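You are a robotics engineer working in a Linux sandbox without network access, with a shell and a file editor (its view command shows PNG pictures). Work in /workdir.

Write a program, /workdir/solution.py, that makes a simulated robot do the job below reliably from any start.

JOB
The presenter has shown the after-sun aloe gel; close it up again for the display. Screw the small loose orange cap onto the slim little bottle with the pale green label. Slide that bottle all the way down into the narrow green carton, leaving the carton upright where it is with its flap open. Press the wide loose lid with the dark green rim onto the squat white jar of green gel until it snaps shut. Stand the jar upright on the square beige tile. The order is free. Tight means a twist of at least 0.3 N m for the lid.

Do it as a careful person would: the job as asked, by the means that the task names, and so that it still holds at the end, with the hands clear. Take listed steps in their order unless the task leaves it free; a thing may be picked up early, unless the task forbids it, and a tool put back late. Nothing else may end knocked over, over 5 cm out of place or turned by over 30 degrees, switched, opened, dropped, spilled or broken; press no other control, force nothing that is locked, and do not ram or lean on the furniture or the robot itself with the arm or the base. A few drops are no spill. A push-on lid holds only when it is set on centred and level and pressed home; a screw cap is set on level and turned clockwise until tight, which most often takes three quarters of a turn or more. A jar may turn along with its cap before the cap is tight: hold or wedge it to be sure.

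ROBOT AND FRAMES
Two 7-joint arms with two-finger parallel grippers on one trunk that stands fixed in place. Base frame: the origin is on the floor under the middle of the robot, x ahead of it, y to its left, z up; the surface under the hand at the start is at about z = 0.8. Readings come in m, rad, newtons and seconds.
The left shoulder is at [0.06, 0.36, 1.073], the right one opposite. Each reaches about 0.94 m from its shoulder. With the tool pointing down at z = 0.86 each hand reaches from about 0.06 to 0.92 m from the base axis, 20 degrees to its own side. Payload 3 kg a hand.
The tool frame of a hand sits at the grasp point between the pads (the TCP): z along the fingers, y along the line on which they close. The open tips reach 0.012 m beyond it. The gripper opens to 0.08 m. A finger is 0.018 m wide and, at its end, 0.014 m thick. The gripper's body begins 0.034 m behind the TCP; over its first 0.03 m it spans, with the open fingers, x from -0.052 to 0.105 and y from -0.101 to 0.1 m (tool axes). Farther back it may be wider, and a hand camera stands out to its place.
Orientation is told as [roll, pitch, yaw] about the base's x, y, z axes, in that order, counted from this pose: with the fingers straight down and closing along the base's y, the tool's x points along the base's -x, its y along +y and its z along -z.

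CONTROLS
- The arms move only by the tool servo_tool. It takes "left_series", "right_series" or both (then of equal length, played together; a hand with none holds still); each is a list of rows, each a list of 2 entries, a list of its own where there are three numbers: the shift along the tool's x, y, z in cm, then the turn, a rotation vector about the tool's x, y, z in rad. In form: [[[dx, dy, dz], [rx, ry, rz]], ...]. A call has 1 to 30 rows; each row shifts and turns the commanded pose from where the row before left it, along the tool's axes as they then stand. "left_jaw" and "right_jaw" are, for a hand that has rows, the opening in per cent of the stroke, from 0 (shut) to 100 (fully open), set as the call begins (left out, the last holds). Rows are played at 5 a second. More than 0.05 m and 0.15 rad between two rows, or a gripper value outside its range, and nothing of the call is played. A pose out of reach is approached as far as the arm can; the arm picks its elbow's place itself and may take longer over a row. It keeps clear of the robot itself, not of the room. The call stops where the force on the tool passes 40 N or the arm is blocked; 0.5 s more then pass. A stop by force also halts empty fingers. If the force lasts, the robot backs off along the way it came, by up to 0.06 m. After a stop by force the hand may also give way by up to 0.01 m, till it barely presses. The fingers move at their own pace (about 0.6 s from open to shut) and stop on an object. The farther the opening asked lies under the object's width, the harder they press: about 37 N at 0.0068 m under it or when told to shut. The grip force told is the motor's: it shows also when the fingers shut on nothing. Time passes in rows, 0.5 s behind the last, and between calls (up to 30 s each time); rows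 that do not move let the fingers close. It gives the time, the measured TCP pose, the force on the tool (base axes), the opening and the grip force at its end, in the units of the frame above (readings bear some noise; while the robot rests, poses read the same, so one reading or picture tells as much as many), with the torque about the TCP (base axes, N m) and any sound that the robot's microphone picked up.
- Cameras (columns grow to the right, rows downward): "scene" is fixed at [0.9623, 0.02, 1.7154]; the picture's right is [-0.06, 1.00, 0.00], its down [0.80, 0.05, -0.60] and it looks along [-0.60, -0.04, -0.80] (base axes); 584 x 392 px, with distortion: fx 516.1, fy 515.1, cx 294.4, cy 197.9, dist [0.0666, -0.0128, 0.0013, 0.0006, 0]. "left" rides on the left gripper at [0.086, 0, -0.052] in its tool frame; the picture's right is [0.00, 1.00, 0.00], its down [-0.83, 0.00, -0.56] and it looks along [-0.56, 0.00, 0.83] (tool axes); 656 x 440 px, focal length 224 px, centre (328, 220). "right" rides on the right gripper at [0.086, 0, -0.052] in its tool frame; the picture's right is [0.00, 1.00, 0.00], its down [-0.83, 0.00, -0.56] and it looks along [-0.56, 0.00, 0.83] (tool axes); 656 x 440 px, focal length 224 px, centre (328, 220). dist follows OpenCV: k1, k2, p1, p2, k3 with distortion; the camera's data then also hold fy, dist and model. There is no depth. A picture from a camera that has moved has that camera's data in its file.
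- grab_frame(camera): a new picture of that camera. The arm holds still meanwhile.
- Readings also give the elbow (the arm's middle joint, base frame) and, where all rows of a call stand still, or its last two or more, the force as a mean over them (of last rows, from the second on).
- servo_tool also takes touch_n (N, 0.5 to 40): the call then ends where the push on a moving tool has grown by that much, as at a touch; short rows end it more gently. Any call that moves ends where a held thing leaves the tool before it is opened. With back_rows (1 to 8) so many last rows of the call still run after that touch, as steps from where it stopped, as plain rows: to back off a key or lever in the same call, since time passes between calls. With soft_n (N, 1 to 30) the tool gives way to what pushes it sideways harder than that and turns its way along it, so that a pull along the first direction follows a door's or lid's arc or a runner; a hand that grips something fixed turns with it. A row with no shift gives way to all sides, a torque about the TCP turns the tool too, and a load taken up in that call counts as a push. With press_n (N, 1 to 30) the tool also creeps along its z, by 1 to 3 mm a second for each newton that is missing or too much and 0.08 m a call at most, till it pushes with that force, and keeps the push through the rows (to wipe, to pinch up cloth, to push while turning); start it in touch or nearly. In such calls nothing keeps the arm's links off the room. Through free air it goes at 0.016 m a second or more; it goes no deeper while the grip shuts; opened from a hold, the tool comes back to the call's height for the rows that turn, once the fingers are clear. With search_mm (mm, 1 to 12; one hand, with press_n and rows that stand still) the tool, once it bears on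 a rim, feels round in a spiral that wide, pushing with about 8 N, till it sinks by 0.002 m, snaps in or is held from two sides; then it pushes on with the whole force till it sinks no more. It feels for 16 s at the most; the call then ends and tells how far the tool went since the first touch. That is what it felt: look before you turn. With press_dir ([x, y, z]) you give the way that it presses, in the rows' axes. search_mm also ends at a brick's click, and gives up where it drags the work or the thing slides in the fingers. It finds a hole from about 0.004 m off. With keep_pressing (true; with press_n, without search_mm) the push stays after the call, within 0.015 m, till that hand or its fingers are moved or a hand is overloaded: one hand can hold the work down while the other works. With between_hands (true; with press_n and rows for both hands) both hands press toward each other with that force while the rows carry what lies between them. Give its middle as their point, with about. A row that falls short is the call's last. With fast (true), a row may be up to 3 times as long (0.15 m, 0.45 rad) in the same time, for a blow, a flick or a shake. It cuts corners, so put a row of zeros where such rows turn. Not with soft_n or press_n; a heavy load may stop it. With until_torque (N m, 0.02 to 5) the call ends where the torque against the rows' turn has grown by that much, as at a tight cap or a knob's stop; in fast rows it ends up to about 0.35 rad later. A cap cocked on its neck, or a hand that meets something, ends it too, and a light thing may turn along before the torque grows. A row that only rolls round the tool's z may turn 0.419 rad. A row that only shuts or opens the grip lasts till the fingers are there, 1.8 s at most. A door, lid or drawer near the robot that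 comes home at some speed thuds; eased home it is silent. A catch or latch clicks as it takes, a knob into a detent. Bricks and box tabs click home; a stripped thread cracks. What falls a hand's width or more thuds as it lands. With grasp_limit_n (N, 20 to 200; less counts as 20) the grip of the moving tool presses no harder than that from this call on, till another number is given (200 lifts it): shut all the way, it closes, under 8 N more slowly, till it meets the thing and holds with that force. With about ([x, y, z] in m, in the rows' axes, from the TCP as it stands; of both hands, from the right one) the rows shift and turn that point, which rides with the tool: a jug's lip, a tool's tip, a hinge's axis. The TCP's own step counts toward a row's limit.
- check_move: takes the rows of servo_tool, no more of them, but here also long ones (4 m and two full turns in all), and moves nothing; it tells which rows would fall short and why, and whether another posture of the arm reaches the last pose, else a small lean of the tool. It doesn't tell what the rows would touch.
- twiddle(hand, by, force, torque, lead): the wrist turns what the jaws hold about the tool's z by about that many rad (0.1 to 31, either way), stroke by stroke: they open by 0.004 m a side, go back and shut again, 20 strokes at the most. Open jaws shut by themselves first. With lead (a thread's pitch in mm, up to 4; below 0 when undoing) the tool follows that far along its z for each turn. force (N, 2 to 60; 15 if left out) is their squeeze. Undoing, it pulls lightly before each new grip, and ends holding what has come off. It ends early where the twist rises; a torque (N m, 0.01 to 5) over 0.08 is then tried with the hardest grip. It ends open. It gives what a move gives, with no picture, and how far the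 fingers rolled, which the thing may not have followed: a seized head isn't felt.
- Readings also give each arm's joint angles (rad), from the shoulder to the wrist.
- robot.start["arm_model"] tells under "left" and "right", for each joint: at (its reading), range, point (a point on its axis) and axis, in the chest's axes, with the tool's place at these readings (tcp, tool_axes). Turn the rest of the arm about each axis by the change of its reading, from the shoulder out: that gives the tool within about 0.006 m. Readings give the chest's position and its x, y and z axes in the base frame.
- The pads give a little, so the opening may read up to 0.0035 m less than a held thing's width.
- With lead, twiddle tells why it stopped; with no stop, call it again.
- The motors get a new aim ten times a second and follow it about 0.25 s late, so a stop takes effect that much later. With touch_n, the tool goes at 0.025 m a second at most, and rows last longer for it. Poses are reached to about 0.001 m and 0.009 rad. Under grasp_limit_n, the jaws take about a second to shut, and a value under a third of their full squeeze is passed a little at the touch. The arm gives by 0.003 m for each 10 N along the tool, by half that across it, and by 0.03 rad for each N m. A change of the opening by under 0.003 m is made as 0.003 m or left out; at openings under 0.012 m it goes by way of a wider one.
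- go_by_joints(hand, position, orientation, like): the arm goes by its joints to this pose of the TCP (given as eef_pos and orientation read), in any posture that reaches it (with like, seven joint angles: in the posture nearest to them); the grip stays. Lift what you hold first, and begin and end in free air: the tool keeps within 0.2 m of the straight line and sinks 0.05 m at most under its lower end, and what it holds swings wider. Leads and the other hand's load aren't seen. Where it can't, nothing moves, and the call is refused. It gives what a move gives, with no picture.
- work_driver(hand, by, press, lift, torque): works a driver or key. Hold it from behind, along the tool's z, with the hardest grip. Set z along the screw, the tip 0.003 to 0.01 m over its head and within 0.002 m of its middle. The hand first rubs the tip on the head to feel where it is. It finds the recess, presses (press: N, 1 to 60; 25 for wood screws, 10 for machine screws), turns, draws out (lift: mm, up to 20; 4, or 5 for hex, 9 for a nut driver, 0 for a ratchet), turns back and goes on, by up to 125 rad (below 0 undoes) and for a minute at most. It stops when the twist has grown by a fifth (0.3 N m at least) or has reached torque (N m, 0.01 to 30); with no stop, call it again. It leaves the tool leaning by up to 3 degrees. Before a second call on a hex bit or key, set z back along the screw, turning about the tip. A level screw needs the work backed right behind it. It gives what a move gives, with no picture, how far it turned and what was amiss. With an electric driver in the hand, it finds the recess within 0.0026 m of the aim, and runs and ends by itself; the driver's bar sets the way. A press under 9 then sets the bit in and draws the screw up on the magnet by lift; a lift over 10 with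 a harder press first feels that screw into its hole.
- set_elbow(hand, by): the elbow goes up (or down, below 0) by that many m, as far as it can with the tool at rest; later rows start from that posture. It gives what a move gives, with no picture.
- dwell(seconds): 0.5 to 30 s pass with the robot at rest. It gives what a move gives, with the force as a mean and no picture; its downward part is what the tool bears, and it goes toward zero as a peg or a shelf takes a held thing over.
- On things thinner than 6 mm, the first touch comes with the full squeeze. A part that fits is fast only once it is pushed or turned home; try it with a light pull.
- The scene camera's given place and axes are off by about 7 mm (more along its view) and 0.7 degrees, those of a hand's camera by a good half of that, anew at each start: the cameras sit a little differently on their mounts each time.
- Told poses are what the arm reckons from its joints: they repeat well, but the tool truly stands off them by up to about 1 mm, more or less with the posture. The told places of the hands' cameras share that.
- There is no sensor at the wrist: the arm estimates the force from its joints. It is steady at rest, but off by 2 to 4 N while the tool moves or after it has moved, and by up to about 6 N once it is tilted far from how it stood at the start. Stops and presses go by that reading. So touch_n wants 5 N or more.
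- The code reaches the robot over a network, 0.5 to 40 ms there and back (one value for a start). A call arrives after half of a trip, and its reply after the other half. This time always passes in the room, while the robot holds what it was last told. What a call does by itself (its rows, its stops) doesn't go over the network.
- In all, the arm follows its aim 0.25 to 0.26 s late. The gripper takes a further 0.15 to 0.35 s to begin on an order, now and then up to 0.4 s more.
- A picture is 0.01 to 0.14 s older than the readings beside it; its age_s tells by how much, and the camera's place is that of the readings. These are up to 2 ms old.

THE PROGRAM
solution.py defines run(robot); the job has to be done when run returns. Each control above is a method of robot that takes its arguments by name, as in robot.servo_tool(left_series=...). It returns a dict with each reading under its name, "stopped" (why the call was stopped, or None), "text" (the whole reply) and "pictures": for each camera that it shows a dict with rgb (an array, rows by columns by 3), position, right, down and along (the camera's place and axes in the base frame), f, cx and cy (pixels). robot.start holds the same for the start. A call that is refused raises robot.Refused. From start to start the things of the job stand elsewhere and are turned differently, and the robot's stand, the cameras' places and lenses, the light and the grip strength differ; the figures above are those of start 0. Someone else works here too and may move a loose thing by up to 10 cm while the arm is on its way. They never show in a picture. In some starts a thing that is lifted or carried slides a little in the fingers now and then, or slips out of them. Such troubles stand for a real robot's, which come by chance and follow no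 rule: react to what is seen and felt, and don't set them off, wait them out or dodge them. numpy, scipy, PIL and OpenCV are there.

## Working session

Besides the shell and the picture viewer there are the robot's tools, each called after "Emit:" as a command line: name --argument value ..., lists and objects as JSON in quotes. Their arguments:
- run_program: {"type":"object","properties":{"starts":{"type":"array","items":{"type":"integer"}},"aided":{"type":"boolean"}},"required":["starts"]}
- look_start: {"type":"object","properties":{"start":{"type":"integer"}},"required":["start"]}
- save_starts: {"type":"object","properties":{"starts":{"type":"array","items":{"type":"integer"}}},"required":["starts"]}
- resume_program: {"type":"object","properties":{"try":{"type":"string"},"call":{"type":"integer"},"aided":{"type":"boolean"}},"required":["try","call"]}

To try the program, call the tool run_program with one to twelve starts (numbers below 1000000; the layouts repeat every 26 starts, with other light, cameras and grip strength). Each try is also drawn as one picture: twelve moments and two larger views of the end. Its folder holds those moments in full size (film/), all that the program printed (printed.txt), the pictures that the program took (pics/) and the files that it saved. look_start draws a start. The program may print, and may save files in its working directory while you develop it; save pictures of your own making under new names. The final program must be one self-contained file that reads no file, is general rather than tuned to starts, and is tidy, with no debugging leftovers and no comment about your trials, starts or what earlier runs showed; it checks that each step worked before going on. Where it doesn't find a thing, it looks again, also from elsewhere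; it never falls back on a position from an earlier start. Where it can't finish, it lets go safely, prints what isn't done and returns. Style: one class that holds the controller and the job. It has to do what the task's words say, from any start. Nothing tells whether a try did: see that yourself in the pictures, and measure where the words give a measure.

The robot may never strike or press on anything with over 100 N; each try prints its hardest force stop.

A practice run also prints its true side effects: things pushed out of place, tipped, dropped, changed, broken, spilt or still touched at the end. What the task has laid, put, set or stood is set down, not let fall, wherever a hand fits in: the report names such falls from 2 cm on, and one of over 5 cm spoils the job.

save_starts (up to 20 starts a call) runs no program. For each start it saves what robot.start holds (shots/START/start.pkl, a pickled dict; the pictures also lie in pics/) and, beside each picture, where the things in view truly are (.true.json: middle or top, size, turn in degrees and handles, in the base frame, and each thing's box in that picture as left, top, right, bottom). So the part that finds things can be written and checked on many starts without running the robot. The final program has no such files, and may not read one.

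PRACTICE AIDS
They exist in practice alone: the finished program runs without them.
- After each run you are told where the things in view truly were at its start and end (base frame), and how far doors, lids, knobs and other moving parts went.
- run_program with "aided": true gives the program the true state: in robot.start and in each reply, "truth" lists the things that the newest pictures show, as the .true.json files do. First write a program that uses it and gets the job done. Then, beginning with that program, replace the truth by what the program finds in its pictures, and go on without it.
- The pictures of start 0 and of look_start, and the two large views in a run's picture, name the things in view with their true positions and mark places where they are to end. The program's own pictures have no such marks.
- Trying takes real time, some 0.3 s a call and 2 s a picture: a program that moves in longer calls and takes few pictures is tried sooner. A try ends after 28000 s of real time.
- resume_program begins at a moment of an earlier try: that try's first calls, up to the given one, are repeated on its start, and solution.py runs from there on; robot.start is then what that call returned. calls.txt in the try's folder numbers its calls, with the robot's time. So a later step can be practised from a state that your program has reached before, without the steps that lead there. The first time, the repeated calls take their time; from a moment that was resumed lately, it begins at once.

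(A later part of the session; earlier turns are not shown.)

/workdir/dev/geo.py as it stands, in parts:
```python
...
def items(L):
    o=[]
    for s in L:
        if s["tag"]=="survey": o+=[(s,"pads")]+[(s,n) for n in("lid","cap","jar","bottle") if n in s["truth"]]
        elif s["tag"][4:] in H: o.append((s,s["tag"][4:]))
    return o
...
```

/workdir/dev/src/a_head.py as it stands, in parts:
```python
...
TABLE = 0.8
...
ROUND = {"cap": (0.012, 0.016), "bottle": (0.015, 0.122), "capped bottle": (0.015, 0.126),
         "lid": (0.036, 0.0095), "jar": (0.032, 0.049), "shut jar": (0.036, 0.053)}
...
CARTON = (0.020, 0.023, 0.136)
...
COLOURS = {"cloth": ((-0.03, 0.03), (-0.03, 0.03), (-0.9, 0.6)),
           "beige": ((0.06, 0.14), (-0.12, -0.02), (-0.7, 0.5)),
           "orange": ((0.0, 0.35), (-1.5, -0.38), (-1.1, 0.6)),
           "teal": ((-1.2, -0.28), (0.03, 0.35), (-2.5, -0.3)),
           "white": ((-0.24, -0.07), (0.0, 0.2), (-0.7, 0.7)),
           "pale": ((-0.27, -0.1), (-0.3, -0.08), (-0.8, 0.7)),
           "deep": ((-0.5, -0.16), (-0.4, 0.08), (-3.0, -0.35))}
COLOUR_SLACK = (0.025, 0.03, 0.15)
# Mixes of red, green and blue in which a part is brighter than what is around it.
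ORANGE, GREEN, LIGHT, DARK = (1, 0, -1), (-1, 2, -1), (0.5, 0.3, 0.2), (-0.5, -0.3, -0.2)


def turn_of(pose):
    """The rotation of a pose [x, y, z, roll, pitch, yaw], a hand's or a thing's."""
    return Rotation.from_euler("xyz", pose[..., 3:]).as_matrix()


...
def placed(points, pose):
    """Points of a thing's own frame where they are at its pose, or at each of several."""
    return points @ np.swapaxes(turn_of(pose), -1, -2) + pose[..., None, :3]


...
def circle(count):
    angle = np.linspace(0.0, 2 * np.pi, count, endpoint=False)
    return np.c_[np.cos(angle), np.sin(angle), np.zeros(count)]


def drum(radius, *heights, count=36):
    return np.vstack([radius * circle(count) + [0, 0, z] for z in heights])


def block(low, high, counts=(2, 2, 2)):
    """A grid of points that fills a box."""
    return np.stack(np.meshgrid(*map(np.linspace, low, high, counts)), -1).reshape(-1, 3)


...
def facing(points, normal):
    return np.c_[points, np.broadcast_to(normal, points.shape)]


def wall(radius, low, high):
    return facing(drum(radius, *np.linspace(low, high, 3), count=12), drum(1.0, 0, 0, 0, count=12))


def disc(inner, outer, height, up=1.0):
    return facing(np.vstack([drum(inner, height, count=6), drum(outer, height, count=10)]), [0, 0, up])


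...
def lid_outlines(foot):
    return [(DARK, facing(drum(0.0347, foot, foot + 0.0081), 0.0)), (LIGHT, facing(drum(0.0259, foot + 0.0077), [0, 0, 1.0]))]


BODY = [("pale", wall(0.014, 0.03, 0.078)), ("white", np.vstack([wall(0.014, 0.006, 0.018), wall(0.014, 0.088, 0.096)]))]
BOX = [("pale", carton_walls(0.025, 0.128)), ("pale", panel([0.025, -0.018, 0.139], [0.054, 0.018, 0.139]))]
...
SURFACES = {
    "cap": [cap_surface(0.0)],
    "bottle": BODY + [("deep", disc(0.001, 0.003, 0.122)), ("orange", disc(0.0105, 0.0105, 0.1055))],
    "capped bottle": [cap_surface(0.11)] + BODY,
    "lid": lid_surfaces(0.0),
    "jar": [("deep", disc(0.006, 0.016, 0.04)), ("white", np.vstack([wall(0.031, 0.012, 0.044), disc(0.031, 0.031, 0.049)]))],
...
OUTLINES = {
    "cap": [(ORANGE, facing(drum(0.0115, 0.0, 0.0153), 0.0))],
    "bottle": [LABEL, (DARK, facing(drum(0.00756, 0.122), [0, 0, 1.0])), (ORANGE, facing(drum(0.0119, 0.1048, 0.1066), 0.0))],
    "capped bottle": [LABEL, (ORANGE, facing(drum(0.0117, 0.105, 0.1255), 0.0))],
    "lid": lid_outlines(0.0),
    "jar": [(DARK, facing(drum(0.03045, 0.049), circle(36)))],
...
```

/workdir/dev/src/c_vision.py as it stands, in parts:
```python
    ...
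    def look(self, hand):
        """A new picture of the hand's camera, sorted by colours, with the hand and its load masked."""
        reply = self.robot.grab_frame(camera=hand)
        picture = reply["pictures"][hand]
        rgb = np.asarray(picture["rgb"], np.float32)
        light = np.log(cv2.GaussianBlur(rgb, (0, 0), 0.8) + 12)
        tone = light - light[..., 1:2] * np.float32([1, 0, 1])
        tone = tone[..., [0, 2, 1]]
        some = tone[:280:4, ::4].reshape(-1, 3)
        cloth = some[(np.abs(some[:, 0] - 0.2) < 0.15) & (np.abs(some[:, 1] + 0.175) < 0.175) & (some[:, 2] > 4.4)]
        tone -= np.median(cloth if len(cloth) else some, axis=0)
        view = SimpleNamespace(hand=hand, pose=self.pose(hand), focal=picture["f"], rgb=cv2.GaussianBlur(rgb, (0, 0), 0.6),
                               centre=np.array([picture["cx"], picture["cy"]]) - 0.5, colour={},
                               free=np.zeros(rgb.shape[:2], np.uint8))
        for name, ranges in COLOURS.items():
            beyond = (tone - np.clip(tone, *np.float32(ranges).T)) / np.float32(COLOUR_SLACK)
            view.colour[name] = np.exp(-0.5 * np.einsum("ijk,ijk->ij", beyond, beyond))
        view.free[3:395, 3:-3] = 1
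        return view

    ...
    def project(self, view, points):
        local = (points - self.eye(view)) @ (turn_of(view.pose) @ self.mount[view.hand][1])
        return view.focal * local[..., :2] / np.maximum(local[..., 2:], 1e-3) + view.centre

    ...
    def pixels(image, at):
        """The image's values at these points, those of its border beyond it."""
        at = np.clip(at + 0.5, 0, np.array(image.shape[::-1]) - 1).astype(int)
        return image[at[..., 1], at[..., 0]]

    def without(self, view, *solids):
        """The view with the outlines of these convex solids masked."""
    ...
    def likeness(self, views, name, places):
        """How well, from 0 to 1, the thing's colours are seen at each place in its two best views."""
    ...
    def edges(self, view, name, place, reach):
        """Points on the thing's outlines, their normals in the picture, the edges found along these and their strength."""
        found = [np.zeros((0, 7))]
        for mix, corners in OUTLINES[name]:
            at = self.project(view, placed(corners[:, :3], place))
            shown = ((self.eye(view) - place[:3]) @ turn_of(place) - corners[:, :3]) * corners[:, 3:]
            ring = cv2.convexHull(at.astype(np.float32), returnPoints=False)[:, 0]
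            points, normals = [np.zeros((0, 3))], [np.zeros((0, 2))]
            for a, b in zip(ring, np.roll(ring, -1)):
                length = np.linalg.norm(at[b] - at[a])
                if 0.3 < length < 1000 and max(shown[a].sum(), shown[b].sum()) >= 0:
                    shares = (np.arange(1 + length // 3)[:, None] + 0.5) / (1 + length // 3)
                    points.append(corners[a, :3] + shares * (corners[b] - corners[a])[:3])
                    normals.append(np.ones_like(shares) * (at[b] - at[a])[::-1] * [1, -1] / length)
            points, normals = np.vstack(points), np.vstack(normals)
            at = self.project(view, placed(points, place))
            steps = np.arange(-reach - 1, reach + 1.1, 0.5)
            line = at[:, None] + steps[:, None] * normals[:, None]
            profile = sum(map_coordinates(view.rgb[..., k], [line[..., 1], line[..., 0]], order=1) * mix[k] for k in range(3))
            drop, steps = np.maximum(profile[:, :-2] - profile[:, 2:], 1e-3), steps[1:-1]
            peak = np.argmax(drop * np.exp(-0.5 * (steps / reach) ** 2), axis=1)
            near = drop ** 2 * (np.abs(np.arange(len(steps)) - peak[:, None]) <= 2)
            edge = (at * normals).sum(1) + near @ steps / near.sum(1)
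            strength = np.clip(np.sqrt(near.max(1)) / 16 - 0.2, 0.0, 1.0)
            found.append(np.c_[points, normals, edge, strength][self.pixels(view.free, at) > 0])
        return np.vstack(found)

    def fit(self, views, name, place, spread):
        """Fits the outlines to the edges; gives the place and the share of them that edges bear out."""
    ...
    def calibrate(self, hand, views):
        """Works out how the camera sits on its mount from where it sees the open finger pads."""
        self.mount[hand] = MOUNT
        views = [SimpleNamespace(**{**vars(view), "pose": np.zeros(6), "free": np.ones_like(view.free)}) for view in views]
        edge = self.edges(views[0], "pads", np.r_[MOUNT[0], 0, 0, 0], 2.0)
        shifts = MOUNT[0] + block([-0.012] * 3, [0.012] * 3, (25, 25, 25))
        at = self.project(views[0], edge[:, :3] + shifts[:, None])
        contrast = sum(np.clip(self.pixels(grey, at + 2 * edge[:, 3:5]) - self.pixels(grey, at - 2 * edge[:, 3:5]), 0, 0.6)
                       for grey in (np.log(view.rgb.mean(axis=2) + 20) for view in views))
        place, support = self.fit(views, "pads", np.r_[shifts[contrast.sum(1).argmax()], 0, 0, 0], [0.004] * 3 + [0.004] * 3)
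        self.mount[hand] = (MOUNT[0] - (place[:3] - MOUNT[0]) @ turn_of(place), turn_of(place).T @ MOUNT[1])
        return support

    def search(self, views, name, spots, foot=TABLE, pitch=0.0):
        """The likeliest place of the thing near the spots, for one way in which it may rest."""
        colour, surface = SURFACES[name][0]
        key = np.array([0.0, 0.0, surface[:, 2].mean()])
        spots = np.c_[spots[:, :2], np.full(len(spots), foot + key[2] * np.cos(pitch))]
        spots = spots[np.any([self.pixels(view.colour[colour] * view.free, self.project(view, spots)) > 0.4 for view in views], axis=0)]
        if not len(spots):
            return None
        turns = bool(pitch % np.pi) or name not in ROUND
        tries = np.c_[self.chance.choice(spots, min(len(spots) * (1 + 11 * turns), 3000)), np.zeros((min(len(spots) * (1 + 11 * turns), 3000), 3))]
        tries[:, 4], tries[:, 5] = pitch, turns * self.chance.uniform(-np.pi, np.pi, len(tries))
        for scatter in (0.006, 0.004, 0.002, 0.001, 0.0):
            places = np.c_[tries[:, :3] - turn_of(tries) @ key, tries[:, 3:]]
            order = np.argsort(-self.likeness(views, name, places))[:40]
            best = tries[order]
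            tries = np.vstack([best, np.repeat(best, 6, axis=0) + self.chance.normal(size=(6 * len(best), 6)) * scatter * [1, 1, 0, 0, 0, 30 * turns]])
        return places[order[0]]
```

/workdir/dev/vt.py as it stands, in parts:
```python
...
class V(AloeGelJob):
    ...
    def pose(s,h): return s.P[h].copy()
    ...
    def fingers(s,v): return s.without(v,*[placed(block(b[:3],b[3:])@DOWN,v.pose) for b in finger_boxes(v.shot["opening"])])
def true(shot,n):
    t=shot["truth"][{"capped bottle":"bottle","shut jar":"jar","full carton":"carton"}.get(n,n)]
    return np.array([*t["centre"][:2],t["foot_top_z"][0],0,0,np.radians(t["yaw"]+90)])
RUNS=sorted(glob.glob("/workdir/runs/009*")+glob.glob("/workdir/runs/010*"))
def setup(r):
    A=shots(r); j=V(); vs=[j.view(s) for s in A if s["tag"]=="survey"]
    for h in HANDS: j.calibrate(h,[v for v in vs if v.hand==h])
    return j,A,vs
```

```bash
cd /workdir/dev && python - <<'E'
import re
h=open("src/a_head.py").read()
h=h.replace('''           "teal":''','''           "amber": ((-0.06, 0.35), (-1.5, -0.14), (-1.1, 0.6)),
           "teal":''').replace('"deep": ((-0.5, -0.16), (-0.4, 0.08)','"deep": ((-0.5, -0.14), (-0.4, 0.1)')
h=h.replace('''# Mixes of red, green and blue in which a part is brighter than what is around it.
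ORANGE, GREEN, LIGHT, DARK = (1, 0, -1), (-1, 2, -1), (0.5, 0.3, 0.2), (-0.5, -0.3, -0.2)
''','')
for a,b in(("ORANGE",'"orange"'),("GREEN",'"pale"'),("LIGHT",'"light"'),("DARK",'"dark"')): h=h.replace("("+a+",","("+b+",")
h=h.replace('wall(0.014, 0.03, 0.078)','wall(0.014, 0.03, 0.07)').replace('wall(0.014, 0.006, 0.018), wall(0.014, 0.088, 0.096)','wall(0.014, 0.008, 0.018), wall(0.014, 0.082, 0.096)')
h=h.replace('("orange", disc(0.0105, 0.0105, 0.1055))','("amber", facing(drum(0.0108, 0.1062, count=12), 0.7 * circle(12) + [0, 0, 0.3]))')
h=h.replace('LABEL = ("pale", facing(drum(0.0153, 0.0245, 0.084), 0.0))','LABEL = ("pale", np.vstack([facing(drum(0.0152, 0.0245), [0, 0, 1.0]), facing(drum(0.0152, 0.075), [0, 0, -1.0])]))')
h=h.replace('facing(drum(0.0119, 0.1048, 0.1066), 0.0)','facing(drum(0.01185, 0.105), circle(36))').replace('drum(0.00756, 0.122)','drum(0.0076, 0.122)').replace("drum(0.0117, 0.105, 0.1255)","drum(0.0118, 0.1046, 0.1254)").replace("drum(0.0115, 0.0, 0.0153)","drum(0.0116, 0.0003, 0.0154)")
h=h.replace('"tile": [("orange", facing','"tile": [("beige", facing').replace("drum(0.0347, foot, foot + 0.0081)","drum(0.0348, foot, foot + 0.0083)").replace("drum(0.0259, foot + 0.0077)","drum(0.0258, foot + 0.0077)")
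open("src/a_head.py","w").write(h)
v=open("src/c_vision.py").read()
a=v.index("        view = SimpleNamespace(hand=hand"); b=v.index("        for name, ranges in COLOURS")
v=v[:a]+'''        rgb = cv2.GaussianBlur(rgb, (0, 0), 0.6)
        grey = rgb @ np.float32([0.5, 0.3, 0.2])
        shade = {"light": grey, "dark": -grey, "orange": rgb[..., 0] - rgb[..., 2],
                 "pale": tone @ np.float32([-200, -350, 0]), "beige": tone @ np.float32([500, -300, 0])}
        view = SimpleNamespace(hand=hand, pose=self.pose(hand), focal=picture["f"], shade=shade, colour={},
                               centre=np.array([picture["cx"], picture["cy"]]) - 0.5, free=np.zeros(grey.shape, np.uint8))
'''+v[b:]
v=v.replace("for mix, corners in OUTLINES","for shade, corners in OUTLINES").replace("profile = sum(map_coordinates(view.rgb[..., k], [line[..., 1], line[..., 0]], order=1) * mix[k] for k in range(3))","profile = map_coordinates(view.shade[shade], [line[..., 1], line[..., 0]], order=1)").replace("np.log(view.rgb.mean(axis=2) + 20)",'np.log(view.shade["light"] + 20)')
a=v.index("    def search(")
v=v[:a]+'''    def search(self, views, name, spots, foot, pitch):
        """The likeliest place of the thing, its foot at that height and pitch, over one of the spots."""
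        colour, surface = SURFACES[name][0]
        key = np.array([0.0, 0.0, surface[:, 2].mean()])
        tries = np.zeros((len(spots), 6)) + [0, 0, foot + key[2] * np.cos(pitch), 0, pitch, 0]
        tries[:, :2] = spots[:, :2]
        hits = sum(self.pixels(view.colour[colour] * view.free, self.project(view, tries[:, :3])) > 0.4 for view in views)
        if not hits.any():
            return 0.0, None
        turns = name not in ROUND or 0 < pitch < np.pi
        tries = self.chance.choice(tries, min(hits.sum() * (2 + 8 * turns), 2500), p=hits ** 2 / (hits ** 2).sum())
        tries[:, 5] = turns * self.chance.uniform(-np.pi, np.pi, len(tries))
        for scatter in (0.006, 0.004, 0.002, 0.001, 0.0):
            places = np.c_[tries[:, :3] - turn_of(tries) @ key, tries[:, 3:]]
            best = np.argsort(-self.likeness(views, name, places))[:40]
            nudges = self.chance.normal(size=(8, len(best), 6)) * scatter * [1, 1, 0, 0, 0, 30 * turns]
            tries = np.vstack([tries[best], *(tries[best] + nudges)])
        place, support = self.fit(views, name, places[best[0]], [0.004, 0.004, 0, 0, 0, 0.1 * turns])
        return self.likeness(views, name, place[None])[0] * np.sqrt(support), place
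'''
open("src/c_vision.py","w").write(v)
E
cat > t2.py <<'E'
from vt import *
grid=block([.25,-.52,0],[.9,.52,0],(163,261,1)); R={}
def solids(n,p):
    if n in ROUND: return [placed(drum(ROUND[n][0],0,ROUND[n][1]),p)]
    if n=="tile": return [placed(block([-.06,-.06,0],[.06,.06,.012]),p)]
    return [placed(block([-.02,-.023,0],CARTON),p),placed(block([.02,-.023,.136],[.062,.023,.158]),p)]
for r in RUNS+sorted(glob.glob("/workdir/runs/008*")):
    try: j,A,vs=setup(r)
    except Exception as e: continue
    vs=[j.fingers(v) for v in vs]; S=vs[-1].shot
    for n,alts in (("tile",[]),("carton",[("full carton",0)]),("bottle",[("capped bottle",0),("bottle",1),("capped bottle",1)]),("jar",[("shut jar",0),("shut jar",1)]),("lid",[]),("cap",[("cap",1)])):
        s,p=j.search(vs,n,grid,TABLE,0); tr=true(S,n); R.setdefault(n,[]).append((s,1e3*np.linalg.norm((p-tr)[:2])))
        for m,k in alts: R.setdefault(f"  {m}{k} for {n}",[]).append((j.search(vs,m,grid,TABLE+k*ROUND.get(m,[0])[0],k*np.pi/2)[0],0))
        v2=[j.without(v,*solids(n,tr)) for v in vs]
        R.setdefault("  no "+n,[]).append((j.search(v2,n,grid,TABLE,0)[0],0))
        if n!="tile": vs=v2
for k,v in R.items(): v=np.array(v); print(k,len(v),np.percentile(v[:,0],[0,10,50,90,100]).round(2),np.percentile(v[:,1],[50,100]).round(1))
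E
time python t2.py
```

```text
tile 26 [0.59 0.68 0.81 0.86 0.87] [2.7 4.9]
  no tile 26 [0.06 0.1  0.16 0.2  0.25] [0. 0.]
carton 26 [0.72 0.79 0.91 0.97 0.99] [0.9 1.9]
  full carton0 for carton 26 [0.03 0.04 0.06 0.12 0.21] [0. 0.]
  no carton 26 [0.02 0.04 0.09 0.23 0.29] [0. 0.]
bottle 26 [0.71 0.75 0.84 0.91 0.94] [1.  2.1]
  capped bottle0 for bottle 26 [0.03 0.04 0.1  0.28 0.41] [0. 0.]
  bottle1 for bottle 26 [0.1  0.16 0.23 0.32 0.36] [0. 0.]
  capped bottle1 for bottle 26 [0.05 0.08 0.15 0.29 0.58] [0. 0.]
  no bottle 26 [0.02 0.02 0.04 0.31 0.38] [0. 0.]
jar 26 [0.77 0.82 0.91 0.96 0.99] [1.2 3.1]
  shut jar0 for jar 26 [0.07 0.1  0.15 0.2  0.21] [0. 0.]
  shut jar1 for jar 26 [0.   0.01 0.15 0.29 0.31] [0. 0.]
  no jar 26 [0.03 0.06 0.16 0.21 0.23] [0. 0.]
lid 26 [0.67 0.78 0.83 0.91 0.95] [1.3 3. ]
  no lid 26 [0.03 0.09 0.13 0.18 0.23] [0. 0.]
cap 26 [0.66 0.82 0.92 0.98 1.  ] [1.1 3. ]
  cap1 for cap 26 [0.69 0.76 0.82 0.87 0.88] [0. 0.]
  no cap 26 [0.   0.   0.02 0.05 0.06] [0. 0.]
real	3m11.037s
user	3m6.479s
sys	0m3.218s
```

```bash
cd /workdir/runs && for r in 009_start0 009_start1 009_start8 009_start10 010*; do echo -n "${r:4}: "; grep -B1 "twist" $r/out.txt | grep -v '#' | python3 -c "
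import sys,re
L=[l for l in sys.stdin]
o=[]
for l in L:
    m=re.search(r'\]\[([-\d.]+),([-\d.]+),([-\d.]+)\] F\[(.*?)\] Tz(\S+)',l)
    if m: o.append('%s/%s%s'%(m.group(3)[:5],m.group(5),'*' if 'stopped' in l or 'TOUCH' in l else ''))
print(' '.join(o))"; done; grep -h "sunk\|seat" 010*/out.txt | tr '\n' ' '; grep -A12 "tighten_cap/jaws r" 010_start1055/out.txt | sed -n 5,22p | cut -c1-260
```

```text
start0: 0.667/-0.24* 0.515/0.27 0.356/0.48 0.197/0.52 0.033/0.61 -0.12/0.49 -0.10/0.11
start1: 0.208/-0.06* 0.063/0.3 -0.09/0.45 -0.25/0.44 -0.42/0.31 -0.58/0.36 -0.57/-0.01
start8: 0.089/-0.04* -0.06/0.31 -0.22/0.43 -0.38/0.37 -0.53/0.47 -0.70/0.39 -0.68/0.12
start10: 0.473/-0.11* 0.323/0.26 0.157/0.25 0.004/0.39 -0.15/0.47 -0.31/0.52 -0.29/0.17
start1052: 0.337/0.0* 0.188/0.23 0.021/0.17 -0.13/0.4 -0.29/0.46 -0.45/0.32 -0.43/-0.18
start1053: 0.424/-0.09* 0.283/0.56 0.115/0.52 -0.04/0.53 -0.20/0.6 -0.36/0.46 -0.34/0.22
start1054: 0.674/-0.28* 0.527/0.34 0.367/0.46 0.203/0.48 0.038/0.39 -0.11/0.33 -0.10/0.08
start1055: 0.464/-0.38* 0.323/0.21 0.159/0.26 0.005/0.31 -0.15/0.06 -0.32/0.14 -0.30/-0.14
start1056: 0.614/-0.16* 0.468/0.51 0.297/0.4 0.143/0.44 -0.01/0.56 -0.17/0.42 -0.15/0.1
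start1057: 0.722/-0.24* 0.576/0.36 0.414/0.24 0.255/0.42 0.091/0.17 -0.06/0.32 -0.04/0.04
start1058: 
start1059: 0.522/0.06* 0.367/0.38 0.211/0.35 0.048/0.27 -0.10/0.52 -0.27/0.56 -0.25/0.1
start1060: 0.192/-0.16* 0.049/0.38 -0.11/0.41 -0.28/0.15 -0.44/0.42 -0.60/0.17 -0.58/-0.06
start1061: 0.515/-0.21* 0.372/0.45 0.204/0.32 0.058/0.38 -0.10/0.27 -0.26/0.5 -0.25/0.14
  # seat 0.9124   # sunk 0.0029   # seat 0.9121   # sunk 0.0027   # seat 0.9123   # sunk 0.0027   # seat 0.912   # sunk 0.003   # seat 0.9122   # sunk 0.0029   # seat 0.9121   # sunk 0.0025   # seat 0.9125   # sunk 0.0028   # seat 0.9122   # sunk 0.0027   # seat 0.9122   # sunk 0.0027 41 t66 tighten_cap/move r [0.5998,0.0507,0.9647][-0.01,-1.447,1.581] F[0.6,0.4,0.3] Tz0.24 o0.08 g0.0   
43 t68 tighten_cap/jaws r [0.5997,0.0506,0.9645][0.017,-1.447,1.554] F[0.0,1.0,0.6] Tz0.21 o0.0285 g42.0   bottle[0.6,0.05,0.975]y125t0 cap[0.6,0.05,1.032]y-26t0
  # held capped bottle [-0.0002 -0.0003 -0.0053] 0
45 t69 tighten_cap/twist l [0.6002,0.0503,1.0373][0.0,0.01,0.464] F[1.5,0.6,-0.1] Tz-0.38 o0.0227 g41.9 stopped in row 4 (left hand): the torque grew by the amount asked; the commanded pose is now the measured one  cap[0.6,0.05,1.032]y-39t0
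46 t70 tighten_cap/twist l [0.6,0.0502,1.0372][-0.002,0.012,0.323] F[1.1,-1.5,-0.8] Tz0.21 o0.0227 g41.8   bottle[0.599,0.05,0.975]y123t0 cap[0.599,0.05,1.032]y-47t0
47 t71 tighten_cap/twist l [0.6004,0.05,1.0371][-0.005,0.011,0.159] F[-0.1,-2.4,-1.8] Tz0.26 o0.0227 g42.1   bottle[0.6,0.049,0.975]y114t1 cap[0.6,0.05,1.032]y-56t0
48 t72 tighten_cap/twist l [0.5999,0.0505,1.0374][-0.007,0.014,0.005] F[0.3,-2.5,-0.8] Tz0.31 o0.0227 g42.1   bottle[0.6,0.049,0.975]y110t1 cap[0.6,0.05,1.032]y-63t1
49 t73 tighten_cap/twist l [0.5999,0.0508,1.0374][-0.005,0.012,-0.157] F[-1.3,-2.0,-2.4] Tz0.06 o0.0227 g42.0   bottle[0.6,0.049,0.975]y109t1 cap[0.6,0.05,1.032]y-69t1
50 t74 tighten_cap/twist l [0.5999,0.0505,1.037][0.002,0.014,-0.322] F[-1.2,0.6,-1.4] Tz0.14 o0.0227 g41.8   bottle[0.6,0.05,0.975]y103t1 cap[0.6,0.05,1.031]y-76t0
51 t74 tighten_cap/twist l [0.5995,0.0507,1.0371][-0.002,0.012,-0.307] F[-1.1,0.4,-0.7] Tz-0.14 o0.0225 g42.1   bottle[0.6,0.05,0.975]y104t1 cap[0.6,0.05,1.031]y-75t1
52 t75 tighten_cap/jaws l [0.5996,0.0504,1.0372][0.0,0.004,-0.298] F[-0.6,0.2,0.4] Tz-0.34 o0.0435 g0.0   bottle[0.6,0.05,0.975]y104t2 cap[0.6,0.048,1.031]y-75t2
53 t76 tighten_cap/move l [0.5996,0.0504,1.0418][0.0,0.005,-0.298] F[1.4,-1.0,-0.3] Tz-0.31 o0.0435 g0.0   
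54 t78 tighten_cap/jaws l [0.5994,0.0501,1.042][-0.002,0.005,-0.298] F[-0.5,-1.7,1.0] Tz-0.22 o0.0225 g42.0   bottle[0.6,0.05,0.975]y104t1 cap[0.6,0.05,1.031]y-75t1
55 t80 tighten_cap/jaws r [0.5999,0.0508,0.9642][0.035,-1.443,1.527] F[-0.1,2.5,-0.3] Tz0.25 o0.08 g0.2   bottle[0.6,0.051,0.974]y104t1
56 t82 tighten_cap/move r [0.5982,-0.0992,1.1609][0.042,-1.447,1.519] F[0.0,1.2,1.9] Tz0.18 o0.08 g0.1   
57 t87 park/move r [0.3274,-0.5595,1.1992][0.002,-0.005,0.0] F[0.6,1.1,0.9] Tz0.07 o0.08 g0.0   
58 t87 park/move r [0.3297,-0.5594,1.1993][0.001,0.005,0.0] F[1.3,0.0,0.8] Tz0.02 o0.08 g0.1   
59 t90 travel/move l [0.4073,-0.0342,1.0887][-0.002,0.0,-0.933] F[-0.6,-0.7,-1.2] Tz-0.22 o0.0225 g42.3   bottle[0.408,-0.035,1.022]y68t0 cap[0.408,-0.035,1.078]y-111t0
```

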